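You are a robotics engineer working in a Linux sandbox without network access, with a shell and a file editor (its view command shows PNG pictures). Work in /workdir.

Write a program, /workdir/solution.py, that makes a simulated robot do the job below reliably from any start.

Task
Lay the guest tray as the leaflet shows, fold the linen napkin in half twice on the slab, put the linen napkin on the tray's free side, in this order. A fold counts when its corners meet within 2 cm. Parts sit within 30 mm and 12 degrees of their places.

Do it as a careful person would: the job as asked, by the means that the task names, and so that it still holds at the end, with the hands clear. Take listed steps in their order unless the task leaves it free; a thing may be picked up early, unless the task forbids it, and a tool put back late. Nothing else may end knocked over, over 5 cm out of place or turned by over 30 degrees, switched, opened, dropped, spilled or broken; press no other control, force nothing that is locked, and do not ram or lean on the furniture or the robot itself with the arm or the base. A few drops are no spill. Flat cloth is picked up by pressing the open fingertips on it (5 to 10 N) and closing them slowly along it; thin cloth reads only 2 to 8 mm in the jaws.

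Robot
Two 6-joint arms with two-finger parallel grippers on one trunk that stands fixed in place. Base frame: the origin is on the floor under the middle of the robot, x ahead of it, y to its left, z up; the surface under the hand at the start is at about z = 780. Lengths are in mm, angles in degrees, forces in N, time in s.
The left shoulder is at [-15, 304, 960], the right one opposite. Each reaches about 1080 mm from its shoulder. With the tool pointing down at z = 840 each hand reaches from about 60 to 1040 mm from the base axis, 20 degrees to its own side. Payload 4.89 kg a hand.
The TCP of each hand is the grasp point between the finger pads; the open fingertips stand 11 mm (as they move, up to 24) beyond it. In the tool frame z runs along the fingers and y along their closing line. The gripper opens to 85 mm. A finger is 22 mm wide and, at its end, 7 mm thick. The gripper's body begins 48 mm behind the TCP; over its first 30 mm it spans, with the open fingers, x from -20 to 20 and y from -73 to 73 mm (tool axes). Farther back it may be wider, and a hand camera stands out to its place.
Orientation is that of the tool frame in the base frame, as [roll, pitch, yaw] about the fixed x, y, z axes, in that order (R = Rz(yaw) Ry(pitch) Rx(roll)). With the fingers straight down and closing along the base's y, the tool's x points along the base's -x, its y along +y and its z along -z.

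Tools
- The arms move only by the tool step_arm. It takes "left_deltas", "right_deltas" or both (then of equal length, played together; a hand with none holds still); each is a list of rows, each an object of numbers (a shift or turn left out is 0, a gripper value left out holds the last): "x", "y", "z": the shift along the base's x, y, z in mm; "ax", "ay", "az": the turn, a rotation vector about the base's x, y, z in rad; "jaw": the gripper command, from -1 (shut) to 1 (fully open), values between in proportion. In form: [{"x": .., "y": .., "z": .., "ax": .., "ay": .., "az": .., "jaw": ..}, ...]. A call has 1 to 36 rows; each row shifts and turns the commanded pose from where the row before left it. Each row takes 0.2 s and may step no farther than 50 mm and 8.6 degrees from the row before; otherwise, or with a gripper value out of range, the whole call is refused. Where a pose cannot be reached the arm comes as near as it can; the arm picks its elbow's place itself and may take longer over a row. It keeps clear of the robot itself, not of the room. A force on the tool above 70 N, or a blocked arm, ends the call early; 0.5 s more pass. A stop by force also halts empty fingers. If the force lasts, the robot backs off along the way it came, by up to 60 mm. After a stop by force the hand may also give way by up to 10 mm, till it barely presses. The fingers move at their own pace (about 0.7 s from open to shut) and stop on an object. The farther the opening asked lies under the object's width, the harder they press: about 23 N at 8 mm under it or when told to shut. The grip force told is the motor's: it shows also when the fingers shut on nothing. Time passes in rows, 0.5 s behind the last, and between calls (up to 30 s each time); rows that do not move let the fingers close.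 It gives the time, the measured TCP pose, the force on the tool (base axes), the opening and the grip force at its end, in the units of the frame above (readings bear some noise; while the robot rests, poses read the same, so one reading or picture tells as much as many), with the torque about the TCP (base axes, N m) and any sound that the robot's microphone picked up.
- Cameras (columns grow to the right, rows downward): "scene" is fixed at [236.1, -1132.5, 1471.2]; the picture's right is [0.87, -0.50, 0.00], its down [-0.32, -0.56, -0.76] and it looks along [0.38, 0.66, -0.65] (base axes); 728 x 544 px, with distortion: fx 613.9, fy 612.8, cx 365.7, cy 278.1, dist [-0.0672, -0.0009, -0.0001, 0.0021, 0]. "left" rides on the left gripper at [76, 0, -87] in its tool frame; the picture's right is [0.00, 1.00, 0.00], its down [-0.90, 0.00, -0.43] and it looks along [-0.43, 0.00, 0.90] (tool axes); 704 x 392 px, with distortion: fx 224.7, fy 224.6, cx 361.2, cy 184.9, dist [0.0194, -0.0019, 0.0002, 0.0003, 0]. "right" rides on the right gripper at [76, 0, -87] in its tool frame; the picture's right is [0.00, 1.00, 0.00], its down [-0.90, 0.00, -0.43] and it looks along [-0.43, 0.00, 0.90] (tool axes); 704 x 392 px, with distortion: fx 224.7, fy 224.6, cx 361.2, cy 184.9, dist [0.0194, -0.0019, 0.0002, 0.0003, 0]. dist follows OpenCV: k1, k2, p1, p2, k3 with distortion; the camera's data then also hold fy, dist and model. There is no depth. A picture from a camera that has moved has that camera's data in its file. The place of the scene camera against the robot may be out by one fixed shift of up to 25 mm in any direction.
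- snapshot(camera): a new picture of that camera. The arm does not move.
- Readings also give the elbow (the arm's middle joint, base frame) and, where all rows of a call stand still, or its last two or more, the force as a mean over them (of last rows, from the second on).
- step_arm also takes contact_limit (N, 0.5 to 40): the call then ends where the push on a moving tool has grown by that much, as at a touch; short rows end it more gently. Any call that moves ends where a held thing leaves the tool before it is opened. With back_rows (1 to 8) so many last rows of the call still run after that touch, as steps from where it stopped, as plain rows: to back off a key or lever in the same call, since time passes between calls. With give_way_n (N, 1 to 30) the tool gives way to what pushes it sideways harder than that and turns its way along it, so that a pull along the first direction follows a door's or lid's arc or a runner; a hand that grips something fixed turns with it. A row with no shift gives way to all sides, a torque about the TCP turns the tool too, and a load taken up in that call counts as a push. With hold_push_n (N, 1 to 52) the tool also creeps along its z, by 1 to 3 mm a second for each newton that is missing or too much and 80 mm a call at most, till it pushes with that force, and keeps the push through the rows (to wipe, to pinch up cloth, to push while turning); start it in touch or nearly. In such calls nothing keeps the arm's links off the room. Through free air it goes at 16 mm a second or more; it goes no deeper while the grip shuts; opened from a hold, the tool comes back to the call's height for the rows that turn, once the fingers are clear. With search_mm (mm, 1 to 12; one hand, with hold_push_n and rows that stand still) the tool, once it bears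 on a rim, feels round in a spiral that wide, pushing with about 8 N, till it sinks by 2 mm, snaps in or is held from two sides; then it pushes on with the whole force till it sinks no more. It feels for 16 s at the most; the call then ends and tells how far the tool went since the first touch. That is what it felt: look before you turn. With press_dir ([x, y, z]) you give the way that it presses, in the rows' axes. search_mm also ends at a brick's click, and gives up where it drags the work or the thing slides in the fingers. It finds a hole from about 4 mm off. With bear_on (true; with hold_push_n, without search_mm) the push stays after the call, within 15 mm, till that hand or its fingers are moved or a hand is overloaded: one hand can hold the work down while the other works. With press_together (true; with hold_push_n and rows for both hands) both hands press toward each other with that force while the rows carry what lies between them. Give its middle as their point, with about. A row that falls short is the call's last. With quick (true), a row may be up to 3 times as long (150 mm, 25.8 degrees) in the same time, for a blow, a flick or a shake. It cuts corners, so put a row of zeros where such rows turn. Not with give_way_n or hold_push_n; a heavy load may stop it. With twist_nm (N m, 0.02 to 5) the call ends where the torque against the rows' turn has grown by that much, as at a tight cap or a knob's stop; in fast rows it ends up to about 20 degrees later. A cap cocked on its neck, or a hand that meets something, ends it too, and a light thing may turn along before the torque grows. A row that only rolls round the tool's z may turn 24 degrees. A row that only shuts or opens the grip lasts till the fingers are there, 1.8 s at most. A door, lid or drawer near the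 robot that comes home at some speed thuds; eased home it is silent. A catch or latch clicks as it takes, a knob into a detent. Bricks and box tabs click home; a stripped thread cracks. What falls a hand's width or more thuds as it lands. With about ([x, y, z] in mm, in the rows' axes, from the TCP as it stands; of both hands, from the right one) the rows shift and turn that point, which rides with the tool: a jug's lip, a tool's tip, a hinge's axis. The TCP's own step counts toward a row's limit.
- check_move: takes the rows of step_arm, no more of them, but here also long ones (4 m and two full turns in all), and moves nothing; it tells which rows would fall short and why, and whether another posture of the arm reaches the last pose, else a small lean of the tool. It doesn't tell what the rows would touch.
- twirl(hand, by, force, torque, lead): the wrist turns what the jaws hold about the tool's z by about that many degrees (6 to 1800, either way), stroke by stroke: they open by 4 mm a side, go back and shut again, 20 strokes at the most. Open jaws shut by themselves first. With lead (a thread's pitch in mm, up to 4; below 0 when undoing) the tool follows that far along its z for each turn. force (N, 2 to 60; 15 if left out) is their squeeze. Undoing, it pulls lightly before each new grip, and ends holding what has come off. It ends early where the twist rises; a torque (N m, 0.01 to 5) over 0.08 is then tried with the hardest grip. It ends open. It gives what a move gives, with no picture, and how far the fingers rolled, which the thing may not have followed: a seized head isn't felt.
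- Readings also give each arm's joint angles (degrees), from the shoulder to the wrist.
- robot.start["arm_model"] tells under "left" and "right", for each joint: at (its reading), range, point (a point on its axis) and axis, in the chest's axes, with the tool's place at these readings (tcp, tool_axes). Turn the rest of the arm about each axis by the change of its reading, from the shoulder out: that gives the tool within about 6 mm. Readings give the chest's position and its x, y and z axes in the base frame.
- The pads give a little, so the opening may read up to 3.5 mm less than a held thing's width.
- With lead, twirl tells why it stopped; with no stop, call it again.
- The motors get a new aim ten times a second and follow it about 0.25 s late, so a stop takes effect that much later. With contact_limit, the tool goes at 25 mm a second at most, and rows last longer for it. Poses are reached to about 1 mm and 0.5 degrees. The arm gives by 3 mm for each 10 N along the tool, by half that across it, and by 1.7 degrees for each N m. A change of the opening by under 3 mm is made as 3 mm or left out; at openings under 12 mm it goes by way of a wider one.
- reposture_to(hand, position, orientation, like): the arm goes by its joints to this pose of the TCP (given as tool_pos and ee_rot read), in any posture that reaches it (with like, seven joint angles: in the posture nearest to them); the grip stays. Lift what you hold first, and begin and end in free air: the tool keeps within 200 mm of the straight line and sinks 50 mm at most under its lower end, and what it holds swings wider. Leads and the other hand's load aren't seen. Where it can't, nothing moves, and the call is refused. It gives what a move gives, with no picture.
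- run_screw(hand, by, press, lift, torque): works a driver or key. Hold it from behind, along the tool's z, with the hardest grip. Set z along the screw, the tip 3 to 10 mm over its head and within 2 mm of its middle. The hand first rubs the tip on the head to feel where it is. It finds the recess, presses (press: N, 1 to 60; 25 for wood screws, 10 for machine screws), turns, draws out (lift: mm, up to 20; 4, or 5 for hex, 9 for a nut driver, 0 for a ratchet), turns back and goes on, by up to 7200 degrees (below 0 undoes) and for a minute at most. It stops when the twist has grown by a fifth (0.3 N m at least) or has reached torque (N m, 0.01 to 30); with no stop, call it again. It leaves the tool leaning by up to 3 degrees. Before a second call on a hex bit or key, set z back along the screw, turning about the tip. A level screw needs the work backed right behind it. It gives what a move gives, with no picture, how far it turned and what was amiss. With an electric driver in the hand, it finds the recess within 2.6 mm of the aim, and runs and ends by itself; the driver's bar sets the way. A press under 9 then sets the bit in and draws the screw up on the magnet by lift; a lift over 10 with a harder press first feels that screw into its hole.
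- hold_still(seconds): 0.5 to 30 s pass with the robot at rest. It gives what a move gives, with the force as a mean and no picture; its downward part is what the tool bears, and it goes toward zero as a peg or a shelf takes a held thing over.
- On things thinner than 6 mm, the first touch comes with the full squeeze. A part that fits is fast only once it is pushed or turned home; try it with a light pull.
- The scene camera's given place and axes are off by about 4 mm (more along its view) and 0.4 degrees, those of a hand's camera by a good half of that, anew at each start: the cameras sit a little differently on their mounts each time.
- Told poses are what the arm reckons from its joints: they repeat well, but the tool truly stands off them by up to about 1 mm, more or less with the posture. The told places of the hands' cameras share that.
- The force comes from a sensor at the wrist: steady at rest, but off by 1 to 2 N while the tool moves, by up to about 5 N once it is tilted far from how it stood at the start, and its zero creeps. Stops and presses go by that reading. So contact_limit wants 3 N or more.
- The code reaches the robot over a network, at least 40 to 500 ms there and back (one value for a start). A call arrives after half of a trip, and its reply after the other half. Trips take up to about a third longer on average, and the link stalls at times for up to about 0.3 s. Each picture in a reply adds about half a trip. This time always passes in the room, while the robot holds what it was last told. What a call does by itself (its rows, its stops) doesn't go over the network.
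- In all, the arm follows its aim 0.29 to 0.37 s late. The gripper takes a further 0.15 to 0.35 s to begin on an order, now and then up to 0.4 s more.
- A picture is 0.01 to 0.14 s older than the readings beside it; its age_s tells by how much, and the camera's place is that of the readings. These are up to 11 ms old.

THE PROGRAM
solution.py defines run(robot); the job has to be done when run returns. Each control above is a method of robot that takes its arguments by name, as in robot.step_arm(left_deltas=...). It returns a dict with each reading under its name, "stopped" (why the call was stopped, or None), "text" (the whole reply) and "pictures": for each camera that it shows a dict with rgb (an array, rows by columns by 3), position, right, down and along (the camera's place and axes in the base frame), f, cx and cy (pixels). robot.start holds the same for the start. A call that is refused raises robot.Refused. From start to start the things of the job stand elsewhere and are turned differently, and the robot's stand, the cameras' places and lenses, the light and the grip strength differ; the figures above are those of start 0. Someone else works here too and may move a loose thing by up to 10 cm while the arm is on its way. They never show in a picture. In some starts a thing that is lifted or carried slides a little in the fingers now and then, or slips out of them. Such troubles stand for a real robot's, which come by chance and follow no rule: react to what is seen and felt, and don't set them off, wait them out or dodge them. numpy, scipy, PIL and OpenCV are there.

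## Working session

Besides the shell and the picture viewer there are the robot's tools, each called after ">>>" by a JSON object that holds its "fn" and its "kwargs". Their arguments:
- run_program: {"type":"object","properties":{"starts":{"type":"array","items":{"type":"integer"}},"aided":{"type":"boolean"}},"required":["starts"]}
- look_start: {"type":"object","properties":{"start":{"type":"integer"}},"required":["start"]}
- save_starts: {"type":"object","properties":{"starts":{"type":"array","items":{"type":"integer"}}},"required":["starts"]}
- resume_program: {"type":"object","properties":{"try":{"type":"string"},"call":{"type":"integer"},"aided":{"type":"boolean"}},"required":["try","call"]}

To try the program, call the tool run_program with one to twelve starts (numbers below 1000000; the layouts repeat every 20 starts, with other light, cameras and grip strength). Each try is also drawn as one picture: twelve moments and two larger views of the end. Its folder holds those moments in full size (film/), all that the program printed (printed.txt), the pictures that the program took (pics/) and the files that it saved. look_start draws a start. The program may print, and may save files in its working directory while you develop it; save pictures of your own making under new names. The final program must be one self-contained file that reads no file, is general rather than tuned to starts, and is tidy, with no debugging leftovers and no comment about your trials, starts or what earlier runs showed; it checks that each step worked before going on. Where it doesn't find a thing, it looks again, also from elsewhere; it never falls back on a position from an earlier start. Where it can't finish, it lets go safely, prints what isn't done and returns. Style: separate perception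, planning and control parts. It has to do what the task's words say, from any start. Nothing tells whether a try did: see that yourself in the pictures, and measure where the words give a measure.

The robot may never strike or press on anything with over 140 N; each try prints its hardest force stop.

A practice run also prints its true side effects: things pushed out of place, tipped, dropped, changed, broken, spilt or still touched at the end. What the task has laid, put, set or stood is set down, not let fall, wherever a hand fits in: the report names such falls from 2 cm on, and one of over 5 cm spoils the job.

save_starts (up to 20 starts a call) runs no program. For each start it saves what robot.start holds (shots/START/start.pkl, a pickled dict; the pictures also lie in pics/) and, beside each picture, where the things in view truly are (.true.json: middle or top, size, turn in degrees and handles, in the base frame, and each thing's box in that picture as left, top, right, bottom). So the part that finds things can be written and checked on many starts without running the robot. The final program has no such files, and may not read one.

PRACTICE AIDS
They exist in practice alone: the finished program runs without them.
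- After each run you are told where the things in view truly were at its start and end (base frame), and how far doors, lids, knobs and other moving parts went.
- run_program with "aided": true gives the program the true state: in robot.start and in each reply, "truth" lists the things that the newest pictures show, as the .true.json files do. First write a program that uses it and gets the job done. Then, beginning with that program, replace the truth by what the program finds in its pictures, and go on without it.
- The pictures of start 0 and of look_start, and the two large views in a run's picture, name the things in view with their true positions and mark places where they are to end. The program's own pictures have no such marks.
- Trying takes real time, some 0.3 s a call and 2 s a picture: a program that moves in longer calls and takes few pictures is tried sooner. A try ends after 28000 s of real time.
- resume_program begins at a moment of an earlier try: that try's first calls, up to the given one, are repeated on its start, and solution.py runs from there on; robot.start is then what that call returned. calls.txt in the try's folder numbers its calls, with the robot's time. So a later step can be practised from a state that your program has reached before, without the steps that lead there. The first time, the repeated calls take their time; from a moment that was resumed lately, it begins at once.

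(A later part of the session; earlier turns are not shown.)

```bash
cd /workdir; python dev/st.py 077; for s in 108 110 112; do echo "=== $s"; grep -E "DONE|curls|Traceback|Error|STOPPED|slid|towed" runs/077_start$s/log.txt | cut -c1-230; done
```

```text
tart108 10 {'ASKEW': 'False'} 077_start108 spreads 8 strokes 6
    [477] DONE spread None sb0  sides [267, 270, 272, 275] z [1. 1. 1. 1.]
    [536] DONE fold_once True sb0  head 22.0 [(2, 3, [3, -1, 0]), (0, 1, [4, -8, 1])]
         [11.5, 11.2]  [ 29.  29. -29. -29.]
    [601]   laid ['right', 'left'] [4.3, 4.9]  [[-5, -1, 2], [5, 6, 3], [3, -5, -2], [-2, 0, -2]] W 12.0
    [612] DONE fold_again True sb0  [[-6, -1, 1], [4, 6, 3], [3, -5, -2], [-2, 0, -2]] W 12.0
         [16.4]  [  53.   56. -210. -215.]
         [16.0]  [  67.   71. -181. -186.]
    [689] DONE serve False sb0  [[-6, -2, 1], [4, 6, 2], [4, -4, -2], [-3, -1, -2]] W 13.0
tart109 6 {'ASKEW': 'False'} 077_start109 spreads 4 strokes 4
    [562] DONE spread None sb1  sides [270, 263, 270, 275] z [1. 1. 1. 6.]
    [619] DONE fold_once True sb1  head 202.0 [(0, 3, [1, 2, 0]), (1, 2, [2, -4, 0])]
         [11.2, 11.2]  [ 30. -32. -31.  30.]
    [676]   laid ['right', 'left'] [3.2, 4.0]  [[5, 5, -3], [0, -2, 2], [-3, 0, 1], [-1, -2, -1]] W 11.0
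    [687] DONE fold_again True sb1  [[5, 5, -4], [0, -2, 2], [-3, 0, 2], [-1, -2, 0]] W 11.0
         [15.6]  [ 108. -131. -133.  118.]
    [734] DONE serve True sb1  [[3, 1, -4], [-2, -1, 2], [-2, 0, 2], [1, -1, 0]] W 9.0
tart110 0 {'ASKEW': 'False'} 077_start110 spreads 9 strokes 7
    [591] DONE spread None sb1  sides [272, 271, 273, 274] z [1. 3. 5. 2.]
    [653] DONE fold_once True sb1  head 22.0 [(0, 3, [4, 0, 0]), (1, 2, [4, 0, -8])]
         [11.1, 11.1]  [ 28. -29. -24.  29.]
    [711]   laid [] [3.3, 3.9]  [[79, 32, -1], [-76, -31, 3], [-79, -31, -1], [76, 31, -1]] W 170.0
    [720] DONE fold_again False sb1  [[79, 31, -1], [-77, -31, 3], [-79, -31, -1], [76, 31, -1]] W 170.0
    [933] DONE spread None sb2  sides [273, 274, 272, 265] z [ 6. 11.  4.  1.]
    [977] DONE fold_once False sb2  head 22.0 [(0, 1, [2, -8, -8]), (2, 3, [-17, 16, 0])]
tart111 3 {'ASKEW': 'False'} 077_start111 spreads 10 strokes 12
    [877] DONE spread None sb2  sides [262, 263, 271, 275] z [ 2. 14.  4.  1.]
    [934] DONE fold_once True sb2  head 22.0 [(2, 3, [6, 1, -6]), (0, 1, [-3, 7, 13])]
         [10.8, 10.8]  [ 30.  31. -31. -29.]
    [996]   laid ['right', 'left'] [3.2, 4.4]  [[-1, 2, -2], [8, -3, -4], [-2, -2, 6], [-5, 3, -1]] W 15.0
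    [1006] DONE fold_again True sb2  [[-1, 2, -1], [8, -4, -4], [-2, -2, 7], [-5, 4, -1]] W 16.0
         [15.6]  [81. 69. 84. 82.]
    [1049] DONE serve True sb2  [[1, -3, 0], [5, 8, -2], [-1, -6, 2], [-5, 1, 0]] W 15.0
tart112 5 {'ASKEW': 'False'} 077_start112 spreads 9 strokes 2
    [415] DONE spread None sb0  sides [274, 268, 271, 276] z [4. 2. 1. 1.]
    [476] DONE fold_once True sb0  head 202.0 [(2, 3, [5, 1, 0]), (0, 1, [-3, -6, 2])]
         [12.1, 11.3]  [ 31.  30. -28. -26.]
    [545]   laid ['right', 'left'] [3.9, 3.5]  [[-12, -17, 0], [13, 13, 0], [5, 13, 0], [-5, -9, 2]] W 38.0
    [556] DONE fold_again False sb0  [[-12, -17, 0], [13, 13, 0], [6, 13, 0], [-6, -9, 2]] W 38.0
tart113 2 {'ASKEW': 'True'} 077_start113 spreads 9 strokes 8
    [530] DONE spread None sb1  sides [264, 269, 265, 272] z [ 1.  1. 15.  6.]
    [582] DONE fold_once True sb1  head 202.0 [(0, 1, [-1, -1, 0]), (2, 3, [-1, 2, 7])]
         [11.6, 11.6]  [ 28.  25. -32. -31.]
    [643]   laid ['right', 'left'] [3.7, 4.1]  [[5, 3, -4], [-3, -3, -4], [-1, 1, -4], [-1, 0, 10]] W 16.0
    [653] DONE fold_again True sb1  [[5, 3, -4], [-3, -3, -4], [-1, 1, -4], [-1, 0, 10]] W 16.0
         [15.3]  [-12. -13.  25.  32.]
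    [710] DONE serve False sb1  [[-4, 0, -4], [-6, -1, -4], [-1, 2, -4], [10, -1, 11]] W 22.0
tart114 8 {'ASKEW': 'False'} 077_start114 spreads 12 strokes 3
tart115 9 {'ASKEW': 'False'} 077_start115 spreads 3 strokes 1
    [383] DONE spread None sb0  sides [266, 271, 275, 276] z [1. 6. 1. 2.]
    [434] DONE fold_once True sb0  head 202.0 [(0, 3, [-1, -2, 2]), (1, 2, [-5, 2, 0])]
         [12.0, 12.0]  [ 30. -27. -27.  32.]
    [494]   laid ['right', 'left'] [4.8, 4.8]  [[0, 2, 0], [-1, -3, -2], [3, 2, -2], [-2, 0, 2]] W 7.0
    [503] DONE fold_again True sb0  [[-1, 2, 0], [-1, -4, -1], [2, 2, -2], [-1, 1, 3]] W 7.0
         [16.3]  [ 70. 248. 246.  71.]
    [546] DONE serve True sb0  [[0, 2, 0], [-1, -3, -1], [0, 0, -1], [1, 2, 3]] W 7.0
tart116 4 {'ASKEW': 'False'} 077_start116 spreads 2 strokes 1
    [363] DONE spread None sb0  sides [271, 274, 275, 273] z [4. 1. 1. 3.]
    [416] DONE fold_once True sb0  head 202.0 [(2, 3, [1, -2, 0]), (0, 1, [-1, 0, 3])]
         [11.7, 12.7]  [ 28.  28. -30. -28.]
    [474]   laid ['right', 'left'] [3.6, 3.9]  [[-2, -2, 0], [4, 1, 0], [1, 2, 0], [-4, 0, 0]] W 8.0
    [484] DONE fold_again True sb0  [[-2, -2, 0], [4, 1, 0], [1, 2, 0], [-4, 0, 0]] W 8.0
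         [15.1]  [-142. -137.  136.  130.]
    [526] DONE serve True sb0  [[-3, -1, 0], [-3, -3, -2], [6, 3, 2], [1, 2, 0]] W 11.0
tart117 7 {'ASKEW': 'True'} 077_start117 spreads 3 strokes 1
    [436] DONE spread None sb0  sides [275, 273, 273, 272] z [4. 4. 1. 1.]
    [500] DONE fold_once True sb0  head 22.0 [(2, 3, [-1, 0, 0]), (0, 1, [2, -1, -9])]
         [10.8, 11.2]  [ 31.  29. -29. -28.]
    [558]   laid ['right', 'left'] [4.9, 3.5]  [[8, -5, 0], [-2, 4, 0], [-3, 0, 0], [-2, 1, 1]] W 13.0
    [568] DONE fold_again True sb0  [[8, -5, 0], [-2, 4, 0], [-4, 0, 0], [-2, 1, 1]] W 14.0
         [14.7]  [  12.   25. -124. -126.]
    [624] DONE serve True sb0  [[2, -4, -2], [-7, 3, 0], [-1, 0, 0], [5, 0, 2]] W 13.0
tart118 11 {'ASKEW': 'False'} 077_start118 spreads 11 strokes 8
tart119 1 {'ASKEW': 'False'} 077_start119 spreads 6 strokes 3
    [373] DONE spread None sb0  sides [271, 272, 274, 274] z [1. 1. 1. 3.]
    [425] DONE fold_once True sb0  head 22.0 [(2, 3, [0, -2, 2]), (0, 1, [2, 3, -1])]
         [11.9, 11.2]  [ 29.  19. -35. -33.]
    [494]   laid ['right', 'left'] [3.2, 4.0]  [[7, -14, -4], [2, 21, -4], [-11, 0, 4], [1, -7, 5]] W 35.0
    [504] DONE fold_again False sb0  [[7, -14, -4], [2, 21, -4], [-11, 0, 4], [1, -7, 5]] W 35.0
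    [681] DONE spread None sb1  sides [256, 267, 269, 272] z [1. 1. 1. 1.]
    [736] DONE fold_once True sb1  head 22.0 [(2, 3, [1, -4, 1]), (0, 1, [13, 12, 4])]
         [10.8, 11.5]  [ 29.  30. -31. -29.]
    [789]   laid ['right', 'left'] [4.7, 4.0]  [[2, -6, -3], [8, 11, -3], [-5, -5, 3], [-5, 0, 4]] W 21.0
    [798] DONE fold_again True sb1  [[2, -5, -3], [7, 11, -3], [-5, -5, 3], [-4, -1, 4]] W 21.0
         [15.8]  [-169. -157.  -23.  -20.]
    [837] DONE serve True sb1  [[-4, 2, -3], [9, 8, -3], [-3, -8, 2], [-2, -1, 3]] W 21.0
=== 108
[477]   curls [] [[740, 225, 781], [476, 187, 781], [502, -82, 781], [772, -48, 781]]
[477] DONE iron True sb0 [[740, 225, 781], [476, 187, 781], [502, -82, 781], [772, -48, 781]] W 388.0
[477] DONE spread None sb0 [[740, 225, 781], [476, 187, 781], [502, -82, 781], [772, -48, 781]] W 388.0
[536]   curls [] [[549, 147, 781], [556, 141, 782], [652, -108, 787], [655, -108, 787]]
[536] DONE fold_once True sb0 [[549, 147, 781], [556, 141, 782], [652, -108, 787], [655, -108, 787]] W 276.0
[612] DONE fold_again True sb0 [[484, 45, 784], [491, 35, 786], [480, 36, 781], [485, 42, 781]] W 12.0
[639] STOPPED stopped in row 6 (right hand): the held thing left the tool; the commanded pose is now the measured one
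[644]   towed [[483, -2, 784], [490, -12, 785], [479, -10, 781], [483, -4, 781]] W 12.0 [(31.0, [5.0, 4.0, 4.0, 10.0])]
[676] STOPPED stopped in row 11 (right hand): the held thing left the tool; the commanded pose is now the measured one
[681]   towed [[487, -64, 784], [495, -74, 785], [485, -74, 781], [488, -67, 781]] W 13.0 [(42.0, [4.0, 4.0, 4.0, 9.0])]
[689] DONE serve False sb0 [[487, -64, 784], [495, -74, 785], [485, -74, 781], [488, -67, 781]] W 13.0
[953] DONE iron False sb1 [[795, 176, 783], [544, 203, 782], [511, -68, 781], [780, -91, 781]] W 377.0
=== 110
[369] DONE iron False sb0 [[747, 186, 790], [521, 283, 782], [389, 53, 781], [639, -63, 782]] W 382.0
[591]   curls [] [[469, -77, 781], [471, 195, 783], [742, 194, 785], [743, -79, 782]]
[591] DONE iron True sb1 [[469, -77, 781], [471, 195, 783], [742, 194, 785], [743, -79, 782]] W 386.0
[591] DONE spread None sb1 [[469, -77, 781], [471, 195, 783], [742, 194, 785], [743, -79, 782]] W 386.0
[653]   curls [] [[601, -83, 781], [499, 171, 790], [503, 173, 782], [605, -81, 781]]
[653] DONE fold_once True sb1 [[601, -83, 781], [499, 171, 790], [503, 173, 782], [605, -81, 781]] W 274.0
[710] STOPPED stopped in row 3 (left hand): the held thing left the tool; the commanded pose is now the measured one
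[720] DONE fold_again False sb1 [[580, -38, 781], [521, 119, 785], [521, 121, 781], [580, -35, 781]] W 170.0
[933]   curls [] [[434, 214, 786], [705, 245, 791], [734, -27, 784], [463, -49, 781]]
[933] DONE iron True sb2 [[434, 214, 786], [705, 245, 791], [734, -27, 784], [463, -49, 781]] W 385.0
[933] DONE spread None sb2 [[434, 214, 786], [705, 245, 791], [734, -27, 784], [463, -49, 781]] W 385.0
[977] DONE fold_once False sb2 [[499, 168, 789], [504, 161, 781], [620, -87, 781], [598, -79, 781]] W 282.0
=== 112
[415]   curls [] [[490, 90, 784], [764, 86, 782], [777, 354, 781], [506, 366, 781]]
[415] DONE iron True sb0 [[490, 90, 784], [764, 86, 782], [777, 354, 781], [506, 366, 781]] W 390.0
[415] DONE spread None sb0 [[490, 90, 784], [764, 86, 782], [777, 354, 781], [506, 366, 781]] W 390.0
[476]   curls [] [[748, 114, 781], [748, 121, 783], [645, 374, 781], [641, 371, 781]]
[476] DONE fold_once True sb0 [[748, 114, 781], [748, 121, 783], [645, 374, 781], [641, 371, 781]] W 280.0
[556] DONE fold_again False sb0 [[508, 243, 781], [538, 219, 781], [538, 226, 781], [516, 237, 783]] W 38.0
[742] STOPPED stopped in row 17 (right hand): the held thing left the tool; the commanded pose is now the measured one
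```

```bash
cd /workdir && for s in 114 118; do echo "=== $s"; grep -E "DRAPE|DONE|curls|over|seen|stroke|laid|STOPPED|pinch" runs/077_start$s/log.txt | cut -c1-260; done
```

```text
=== 114
[248]   seen 35 area 0.24 True rect [ 418.7 -697.2] 53.1 [148.6  97.2] gaps [-7.3 13.5  7.3 18.6] [[407, -714, 780], [394, -804, 781], [443, -699, 817], [447, -589, 781]]
[248] DRAPE spread {'right': [434.0, -621.0, -11.0]} tail -101 end [445.  240.1] head 125 hang 345 room [15.1 13.4]
[263]   pinch [2.0] [[410, -712, 780], [390, -804, 781], [452, -695, 812], [439, -609, 780]]
[280]   laid ['right'] [2.0] [[545, 103, 781], [553, -53, 781], [667, 178, 781], [440, 249, 791]] W 323.0
[295]   seen 36 area 0.66 True rect [529.5 138.3] 150.3 [187.9 177.5] gaps [ 32.6 -14.8  -3.   -2.2] [[545, 103, 781], [548, -50, 781], [668, 187, 781], [412, 287, 781]]
[295] DRAPE spread {'right': [539.0, -21.0, 16.0], 'left': [637.0, 177.0, -73.0]} tail 153 end [660.2 155.1] head 0 hang 238 room [20.  17.6]
[317]   pinch [2.4, 2.4] [[549, 102, 781], [550, -18, 780], [640, 168, 780], [428, 288, 781]]
[326] STOPPED stopped in row 10 (left hand): the held thing left the tool; the commanded pose is now the measured one
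[333]   laid ['right'] [2.4, 0.0] [[446, 21, 792], [669, 42, 792], [494, 136, 781], [440, 54, 781]] W 230.0
[347]   seen 37 area 0.41 True rect [527.7  52.3] 4.9 [206.3 110.5] gaps [14.5 10.7  6.9  2.9] [[444, 23, 793], [698, 5, 786], [497, 136, 781], [445, 54, 781]]
[347] DRAPE spread {'left': [432.0, 26.0, -72.0]} tail 18 end [445.   50.1] head -125 hang 345 room [20.  17.6]
[365]   pinch [3.6] [[434, 20, 782], [691, 4, 786], [493, 134, 781], [436, 52, 780]]
[381]   laid ['left'] [2.0] [[452, 46, 803], [613, 227, 826], [552, 168, 781], [442, 76, 781]] W 243.0
[396]   seen 39 area 0.39 True rect [511.2 128.8] 36.4 [251.9 119.6] gaps [ 8.1  5.3 14.1 31.5] [[452, 46, 787], [613, 216, 822], [548, 163, 781], [433, 66, 781]]
[396] DRAPE spread {'left': [598.0, 213.0, -65.0], 'right': [409.0, 97.0, 76.0]} tail -64 end [462.  199.1] head 155 hang 238 room [20.  13.9]
[424]   pinch [2.0, 4.8] [[440, 54, 788], [590, 194, 830], [547, 164, 781], [434, 68, 781]]
[440]   laid ['left', 'right'] [2.0, 2.0] [[461, 74, 785], [505, 289, 851], [640, 259, 781], [495, 59, 781]] W 257.0
[457]   seen 41 area 0.59 True rect [513.3 177.3] 68.8 [252.3 177.9] gaps [ 4.9  8.9 27.3  1.5] [[472, 77, 786], [509, 315, 825], [642, 273, 784], [509, 57, 781]]
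[457] DRAPE spread {'right': [616.0, 256.0, 120.0], 'left': [500.0, 302.0, -29.0]} tail 246 end [660.2 155.1] head 0 hang 238 room [15.3 -1.8]
[480]   pinch [2.7, 2.4] [[476, 93, 786], [501, 298, 837], [632, 262, 781], [514, 62, 781]]
[495]   laid ['right', 'left'] [2.0, 2.0] [[451, 152, 785], [653, 216, 857], [670, 86, 786], [439, 61, 781]] W 275.0
[509]   seen 42 area 0.64 True rect [563.4 150.9] 182.5 [256.1 190. ] gaps [13.1  3.7 -2.7 12.9] [[451, 151, 785], [678, 221, 833], [705, 70, 784], [436, 61, 781]]
[509] DRAPE spread {'left': [461.0, 85.0, -50.0], 'right': [680.0, 86.0, 60.0]} tail 91 end [462.  111.2] head 205 hang 238 room [18.1 11.6]
[533]   pinch [2.0, 3.2] [[454, 142, 786], [671, 207, 834], [674, 79, 780], [464, 72, 781]]
[549]   laid ['left', 'right'] [2.0, 2.0] [[615, 326, 781], [699, 126, 781], [485, 19, 791], [415, 201, 788]] W 334.0
[565]   seen 44 area 0.90 True rect [542.5 153.8] 25.7 [266.7 255.5] gaps [ 6.6  8.  -6.7 11.1] [[614, 325, 781], [693, 124, 781], [474, -30, 784], [371, 218, 781]]
[565]   stroke [367.  211.2] 52 0
[579]   stroke [718.   96.4] 52 0
[603]   seen 45 area 0.91 True rect [556.2 150. ] 23.7 [270.9 252.7] gaps [ 5.1  4.6 -2.4  2. ] [[633, 318, 781], [712, 113, 782], [484, -30, 783], [382, 218, 781]]
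[603] DONE iron False sb0 [[633, 318, 781], [712, 113, 782], [484, -30, 783], [382, 218, 781]] W 379.0
[603] DRAPE spread {'right': [495.0, 7.0, -23.0], 'left': [701.0, 99.0, 71.0]} tail 294 end [452.2 155.1] head 180 hang 238 room [20.  16.2]
[626]   pinch [2.7, 3.2] [[641, 307, 781], [692, 109, 790], [502, -8, 780], [389, 210, 781]]
[640]   laid ['right', 'left'] [2.0, 3.2] [[626, 302, 786], [442, 267, 808], [464, 41, 797], [642, 31, 781]] W 311.0
[658]   seen 47 area 0.69 True rect [522.3 161.2] 89.7 [262.6 202.3] gaps [16.5  6.7  3.9  8.3] [[614, 300, 786], [446, 272, 788], [461, 48, 793], [619, 27, 781]]
[658] DRAPE spread {'left': [598.0, 51.0, 39.0]} tail 129 end [445.   50.1] head -125 hang 345 room [20.  16.9]
[678]   pinch [2.0] [[622, 291, 786], [453, 267, 788], [463, 25, 793], [606, 43, 780]]
[692]   laid ['left'] [2.0] [[528, 189, 781], [644, 272, 790], [469, 153, 780], [445, 37, 791]] W 308.0
[704]   seen 48 area 0.52 True rect [530.7 149.1] 59.2 [289.1 137.1] gaps [34.5 12.6 37.7 19.2] [[526, 185, 781], [637, 265, 791], [466, 147, 781], [419, 9, 781]]
[704] DRAPE spread {'right': [617.0, 266.0, -36.0]} tail -126 end [445.  240.1] head 125 hang 345 room [15.1 12.2]
[726]   pinch [3.2] [[533, 193, 781], [630, 256, 789], [469, 147, 780], [436, 15, 781]]
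[740]   laid ['right'] [2.4] [[530, 121, 781], [457, 250, 811], [495, 50, 781], [623, -20, 781]] W 318.0
[755]   seen 49 area 0.56 True rect [522.  123.7] 139.3 [262.4 150.8] gaps [42.4 11.3 35.2  1.2] [[528, 126, 781], [444, 265, 796], [494, 51, 781], [624, -13, 781]]
[755] DRAPE spread {'right': [605.0, 11.0, 39.0], 'left': [609.0, 118.0, -69.0]} tail 175 end [660.2 155.1] head 0 hang 238 room [ 1. -1.]
[776]   pinch [4.1, 4.1] [[535, 125, 781], [454, 263, 790], [493, 50, 781], [613, 2, 780]]
[790]   laid ['right', 'left'] [2.0, 2.0] [[589, 198, 781], [474, 316, 796], [444, 69, 781], [667, 102, 793]] W 288.0
[804]   seen 50 area 0.73 True rect [569.8 176.4] 180.3 [234.1 226.5] gaps [-0.5  2.9 42.9  0.5] [[609, 197, 781], [476, 317, 797], [442, 70, 781], [701, 69, 781]]
[804] DRAPE spread {'left': [467.0, 88.0, -56.0], 'right': [678.0, 91.0, 40.0]} tail 89 end [452.2 155.1] head 180 hang 238 room [10.4  5.8]
[826]   pinch [7.7, 2.7] [[607, 195, 781], [480, 314, 790], [475, 74, 780], [673, 85, 780]]
[843]   laid ['left', 'right'] [1.5, 2.7] [[682, 32, 791], [671, 243, 789], [445, 282, 817], [459, 40, 790]] W 345.0
[860]   seen 52 area 0.90 True rect [547.1 145.3] 2.3 [269.1 251.2] gaps [6.8 1.8 7.6 6.6] [[684, 34, 792], [671, 243, 789], [409, 286, 781], [424, 15, 781]]
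[860]   stroke [417.8  14.3] 52 0
[878]   seen 53 area 0.90 True rect [533.8 130.5] 2.8 [271.1 250.5] gaps [7.3 2.1 3.4 4.7] [[674, 18, 791], [657, 229, 789], [395, 269, 781], [407, -2, 781]]
[878] DONE iron False sb1 [[674, 18, 791], [657, 229, 789], [395, 269, 781], [407, -2, 781]] W 375.0
[878] DRAPE spread {'right': [655.0, 38.0, 50.0], 'left': [639.0, 234.0, -41.0]} tail 185 end [660.2 155.1] head 0 hang 238 room [20.  18.3]
[904]   pinch [2.0, 3.6] [[658, 47, 780], [652, 210, 791], [405, 267, 781], [422, -3, 781]]
[920]   laid ['right', 'left'] [2.0, 2.4] [[662, 65, 802], [672, 232, 814], [442, 208, 789], [430, 31, 781]] W 316.0
[934]   seen 54 area 0.85 True rect [567.4 158.9] 179.7 [268.4 241.7] gaps [ 7.9  2.4  3.1 14.8] [[699, 37, 781], [699, 249, 788], [450, 228, 787], [434, 45, 781]]
=== 118
[236]   seen 35 area 0.30 True rect [ 489.9 -788.5] 118.9 [152.  125.4] gaps [27.7 -6.4 27.  -9.9] [[482, -803, 781], [461, -896, 807], [534, -883, 802], [496, -676, 781]]
[236] DRAPE spread {'right': [505.0, -707.0, -28.0]} tail -118 end [480.7 136.4] head 125 hang 345 room [20.  17.4]
[250]   pinch [1.8] [[484, -803, 781], [462, -899, 807], [544, -877, 792], [496, -674, 781]]
[267]   laid ['right'] [1.8] [[502, -45, 781], [683, -94, 783], [556, 74, 781], [451, 147, 803]] W 335.0
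[281]   seen 36 area 0.57 True rect [564.   22.9] 107.0 [245.  156.9] gaps [-10.8  22.9  -5.3  55. ] [[501, -42, 781], [681, -93, 783], [556, 74, 781], [430, 158, 781]]
[281] DRAPE spread {'left': [657.0, -70.0, 50.0], 'right': [538.0, -67.0, -37.0]} tail 91 end [695.9  51.4] head 0 hang 238 room [10.2 -4.3]
[303]   pinch [3.8, 3.1] [[498, -41, 781], [673, -78, 781], [556, 72, 781], [433, 154, 781]]
[318]   laid ['left', 'right'] [2.1, 2.1] [[693, 4, 781], [700, 117, 782], [483, 168, 784], [513, -65, 781]] W 266.0
[332]   seen 37 area 0.75 True rect [594.   42.8] 177.8 [241.7 238.8] gaps [15.3 39.  23.   1.6] [[690, -3, 781], [735, 124, 782], [481, 172, 784], [513, -65, 781]]
[332] DRAPE spread {'right': [496.0, -36.0, 115.0], 'left': [501.0, 148.0, 39.0]} tail 356 end [487.9  51.4] head 180 hang 238 room [12.   9.3]
[353]   pinch [2.1, 1.8] [[689, -5, 781], [733, 126, 782], [500, 140, 780], [519, -58, 781]]
[368]   laid ['right', 'left'] [2.1, 1.8] [[704, -79, 793], [710, 161, 781], [484, 135, 801], [517, -67, 786]] W 307.0
[385]   seen 39 area 0.86 True rect [580.3  36.2] 179.7 [262.1 253.5] gaps [23.8  8.  14.1 -0.2] [[706, -84, 793], [707, 155, 781], [450, 171, 781], [488, -65, 781]]
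[385]   stroke [448.6 -89.9] 58 0
[398]   stroke [710.7 -91.3] 52 0
[412]   stroke [712.1 162.2] 52 0
[431]   seen 40 area 0.93 True rect [559.   11.9] 88.8 [267.9 266.9] gaps [ 0.6 25.2 -2.5 13.6] [[691, -126, 791], [688, 136, 783], [428, 154, 782], [461, -91, 781]]
[431]   stroke [ 422.6 -119.2] 60 26
[445] STOPPED stopped in row 3 (right hand): the held thing left the tool; the commanded pose is now the measured one
[445]   stroke [695.3 142.9] 40 26
[462]   seen 41 area 0.93 True rect [535.8 -10.3] 89.2 [268.6 267.3] gaps [ 0.5 26.  -1.3 14.6] [[669, -146, 792], [664, 114, 783], [404, 131, 782], [439, -111, 781]]
[462] DONE iron False sb0 [[669, -146, 792], [664, 114, 783], [404, 131, 782], [439, -111, 781]] W 383.0
[462] DRAPE spread {'right': [647.0, -125.0, 44.0], 'left': [639.0, 91.0, -46.0]} tail 362 end [487.9  51.4] head 180 hang 238 room [12.  10.5]
[483]   pinch [1.8, 2.1] [[654, -121, 780], [653, 86, 781], [417, 129, 782], [453, -114, 781]]
[497]   laid ['right', 'left'] [1.8, 2.1] [[492, -66, 801], [499, 157, 790], [665, 224, 781], [664, -26, 795]] W 338.0
[513]   seen 42 area 0.76 True rect [574.7  69.8] 97.8 [271.6 216.3] gaps [21.6  0.3 24.3  4.1] [[509, -79, 785], [517, 172, 783], [661, 225, 781], [663, -23, 795]]
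[513] DRAPE spread {'right': [667.0, -1.0, 82.0], 'left': [639.0, 199.0, -33.0]} tail 190 end [695.9  51.4] head 0 hang 238 room [12.   9.7]
[535]   pinch [2.8, 1.8] [[528, -75, 786], [530, 177, 783], [650, 191, 780], [663, -4, 805]]
[541] STOPPED stopped in row 13 (left hand): the held thing left the tool; the commanded pose is now the measured one
[547]   laid ['right'] [2.1, 0.0] [[486, -29, 807], [473, -31, 781], [537, 46, 781], [687, -50, 829]] W 220.0
[560]   seen 43 area 0.44 True rect [587.4 -27.6] 12.7 [205.8 137. ] gaps [ 25.4   4.5 -11.   -8.9] [[500, -29, 808], [481, -32, 781], [549, 60, 781], [720, -54, 811]]
[560] DRAPE spread {'right': [501.0, 6.0, 56.0]} tail -34 end [480.7 136.4] head 125 hang 345 room [20.  18.4]
[580]   pinch [2.1] [[487, -27, 797], [475, -28, 781], [545, 62, 781], [709, -54, 811]]
[595]   laid ['right'] [2.1] [[578, -12, 781], [518, 101, 781], [559, 164, 781], [580, -65, 805]] W 231.0
[609]   seen 44 area 0.45 True rect [531.   41.6] 103.8 [253.3 138.9] gaps [19.5 12.9 23.3 16.7] [[577, -13, 781], [519, 129, 781], [561, 171, 781], [579, -62, 806]]
[609] DRAPE spread {'right': [560.0, -61.0, 23.0]} tail 113 end [480.7 -53.6] head -125 hang 345 room [12.5 10.2]
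[630]   pinch [2.1] [[579, -25, 781], [520, 125, 781], [571, 162, 781], [573, -57, 796]]
[645]   laid ['right'] [2.1] [[491, 5, 781], [649, 181, 781], [637, 72, 780], [495, -65, 816]] W 292.0
[658]   seen 45 area 0.42 True rect [553.9  32.3] 49.1 [296.3 109.6] gaps [12.9 21.7 12.7 20.2] [[486, -2, 781], [641, 175, 781], [637, 70, 781], [474, -88, 799]]
[658] DRAPE spread {'right': [627.0, 146.0, -24.0]} tail -114 end [480.7 136.4] head 125 hang 345 room [13.  10.7]
[680]   pinch [2.4] [[487, 0, 781], [635, 160, 780], [641, 76, 780], [478, -80, 799]]
[694]   laid ['right'] [2.4] [[528, -19, 781], [481, 145, 787], [573, 71, 781], [635, -103, 799]] W 292.0
[709]   seen 46 area 0.52 True rect [566.6  19.9] 122.6 [249.5 125.6] gaps [ 6.3 12.1 19.6 22.5] [[521, -9, 781], [449, 184, 783], [567, 76, 781], [626, -95, 799]]
[709] DRAPE spread {'right': [615.0, -87.0, 15.0]} tail 105 end [480.7 -53.6] head -125 hang 345 room [12.5 10.5]
[729]   pinch [2.4] [[523, -13, 781], [455, 172, 783], [573, 71, 781], [622, -86, 794]]
[743]   laid ['right'] [2.4] [[545, 29, 781], [637, 216, 785], [574, 47, 790], [486, -57, 817]] W 314.0
[756]   seen 47 area 0.54 True rect [568.4  52.4] 78.2 [270.7 146.9] gaps [32.7  4.2 38.2 21.7] [[547, 22, 781], [627, 214, 785], [574, 44, 792], [482, -68, 797]]
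[756] DRAPE spread {'left': [614.0, 186.0, -20.0], 'right': [535.0, 132.0, 64.0]} tail -59 end [487.9  51.4] head 180 hang 238 room [12.  -1.5]
[778]   pinch [1.8, 3.1] [[547, 23, 781], [622, 196, 780], [572, 49, 787], [482, -62, 798]]
[793]   laid ['left', 'right'] [1.8, 2.1] [[599, -27, 781], [475, 107, 787], [708, 90, 781], [654, -76, 781]] W 256.0
[806]   seen 48 area 0.63 True rect [575.6   9.4] 174.1 [246.8 191.4] gaps [36.5  1.7  2.7  1.1] [[568, -40, 781], [450, 114, 782], [711, 91, 781], [651, -77, 781]]
[806] DRAPE spread {'right': [684.0, 70.0, -51.0], 'left': [473.0, 93.0, 47.0]} tail 265 end [695.9  51.4] head 0 hang 238 room [12.   7.5]
[836]   pinch [2.1, 2.1] [[569, -43, 781], [479, 100, 780], [680, 81, 780], [652, -73, 781]]
[850]   laid ['right', 'left'] [1.8, 2.1] [[463, 169, 782], [703, 148, 790], [706, -40, 788], [512, -63, 791]] W 321.0
[865]   seen 49 area 0.95 True rect [612.5  50.6] 91.3 [271.5 268.4] gaps [ 0.7 28.8  3.4  6.9] [[475, 184, 783], [737, 190, 783], [750, -83, 781], [509, -51, 793]]
[865]   stroke [481.5 -88.1] 68 0
[885]   seen 50 area 0.96 True rect [606.7  45.2] 90.8 [271.8 269.2] gaps [2.6 6.9 3.5 5.5] [[469, 179, 781], [734, 183, 784], [746, -88, 781], [480, -84, 798]]
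[893]     over 91 [ 0.9 -4.4 -0.8 -1.2] True
[893]     over 91 [ 0.5  3.4 -2.2  1.6] True
[893]   curls [([474.0, -92.0], 8)] [[469, 179, 781], [734, 183, 784], [746, -88, 781], [480, -84, 798]]
[893]   stroke [474.  -92.5] 35 0
[916]   seen 53 area 0.97 True rect [589.8  28.4] 90.7 [271.1 269.9] gaps [2.4 1.8 2.6 5.8] [[452, 163, 781], [718, 166, 785], [729, -104, 781], [460, -105, 797]]
[925]     over 91 [ 1.  -1.3  0.3 -1. ] True
[925]     over 91 [ 0.8  7.  -1.9  0.6] True
[925]   curls [([457.0, -109.0], 8)] [[452, 163, 781], [718, 166, 785], [729, -104, 781], [460, -105, 797]]
[925]   stroke [ 456.5 -108.9] 35 0
[944]   seen 56 area 0.97 True rect [575.9  14.8] 90.8 [271.1 270. ] gaps [2.6 2.2 3.5 6.4] [[439, 149, 781], [704, 152, 784], [716, -118, 781], [446, -119, 797]]
[952]     over 91 [ 0.5 -2.1  0.2 -0.7] True
[952]     over 91 [-0.3  8.  -2.   0.6] True
[952]   curls [([443.0, -123.0], 10)] [[439, 149, 781], [704, 152, 784], [716, -118, 781], [446, -119, 797]]
[952] DONE iron False sb1 [[439, 149, 781], [704, 152, 784], [716, -118, 781], [446, -119, 797]] W 385.0
```

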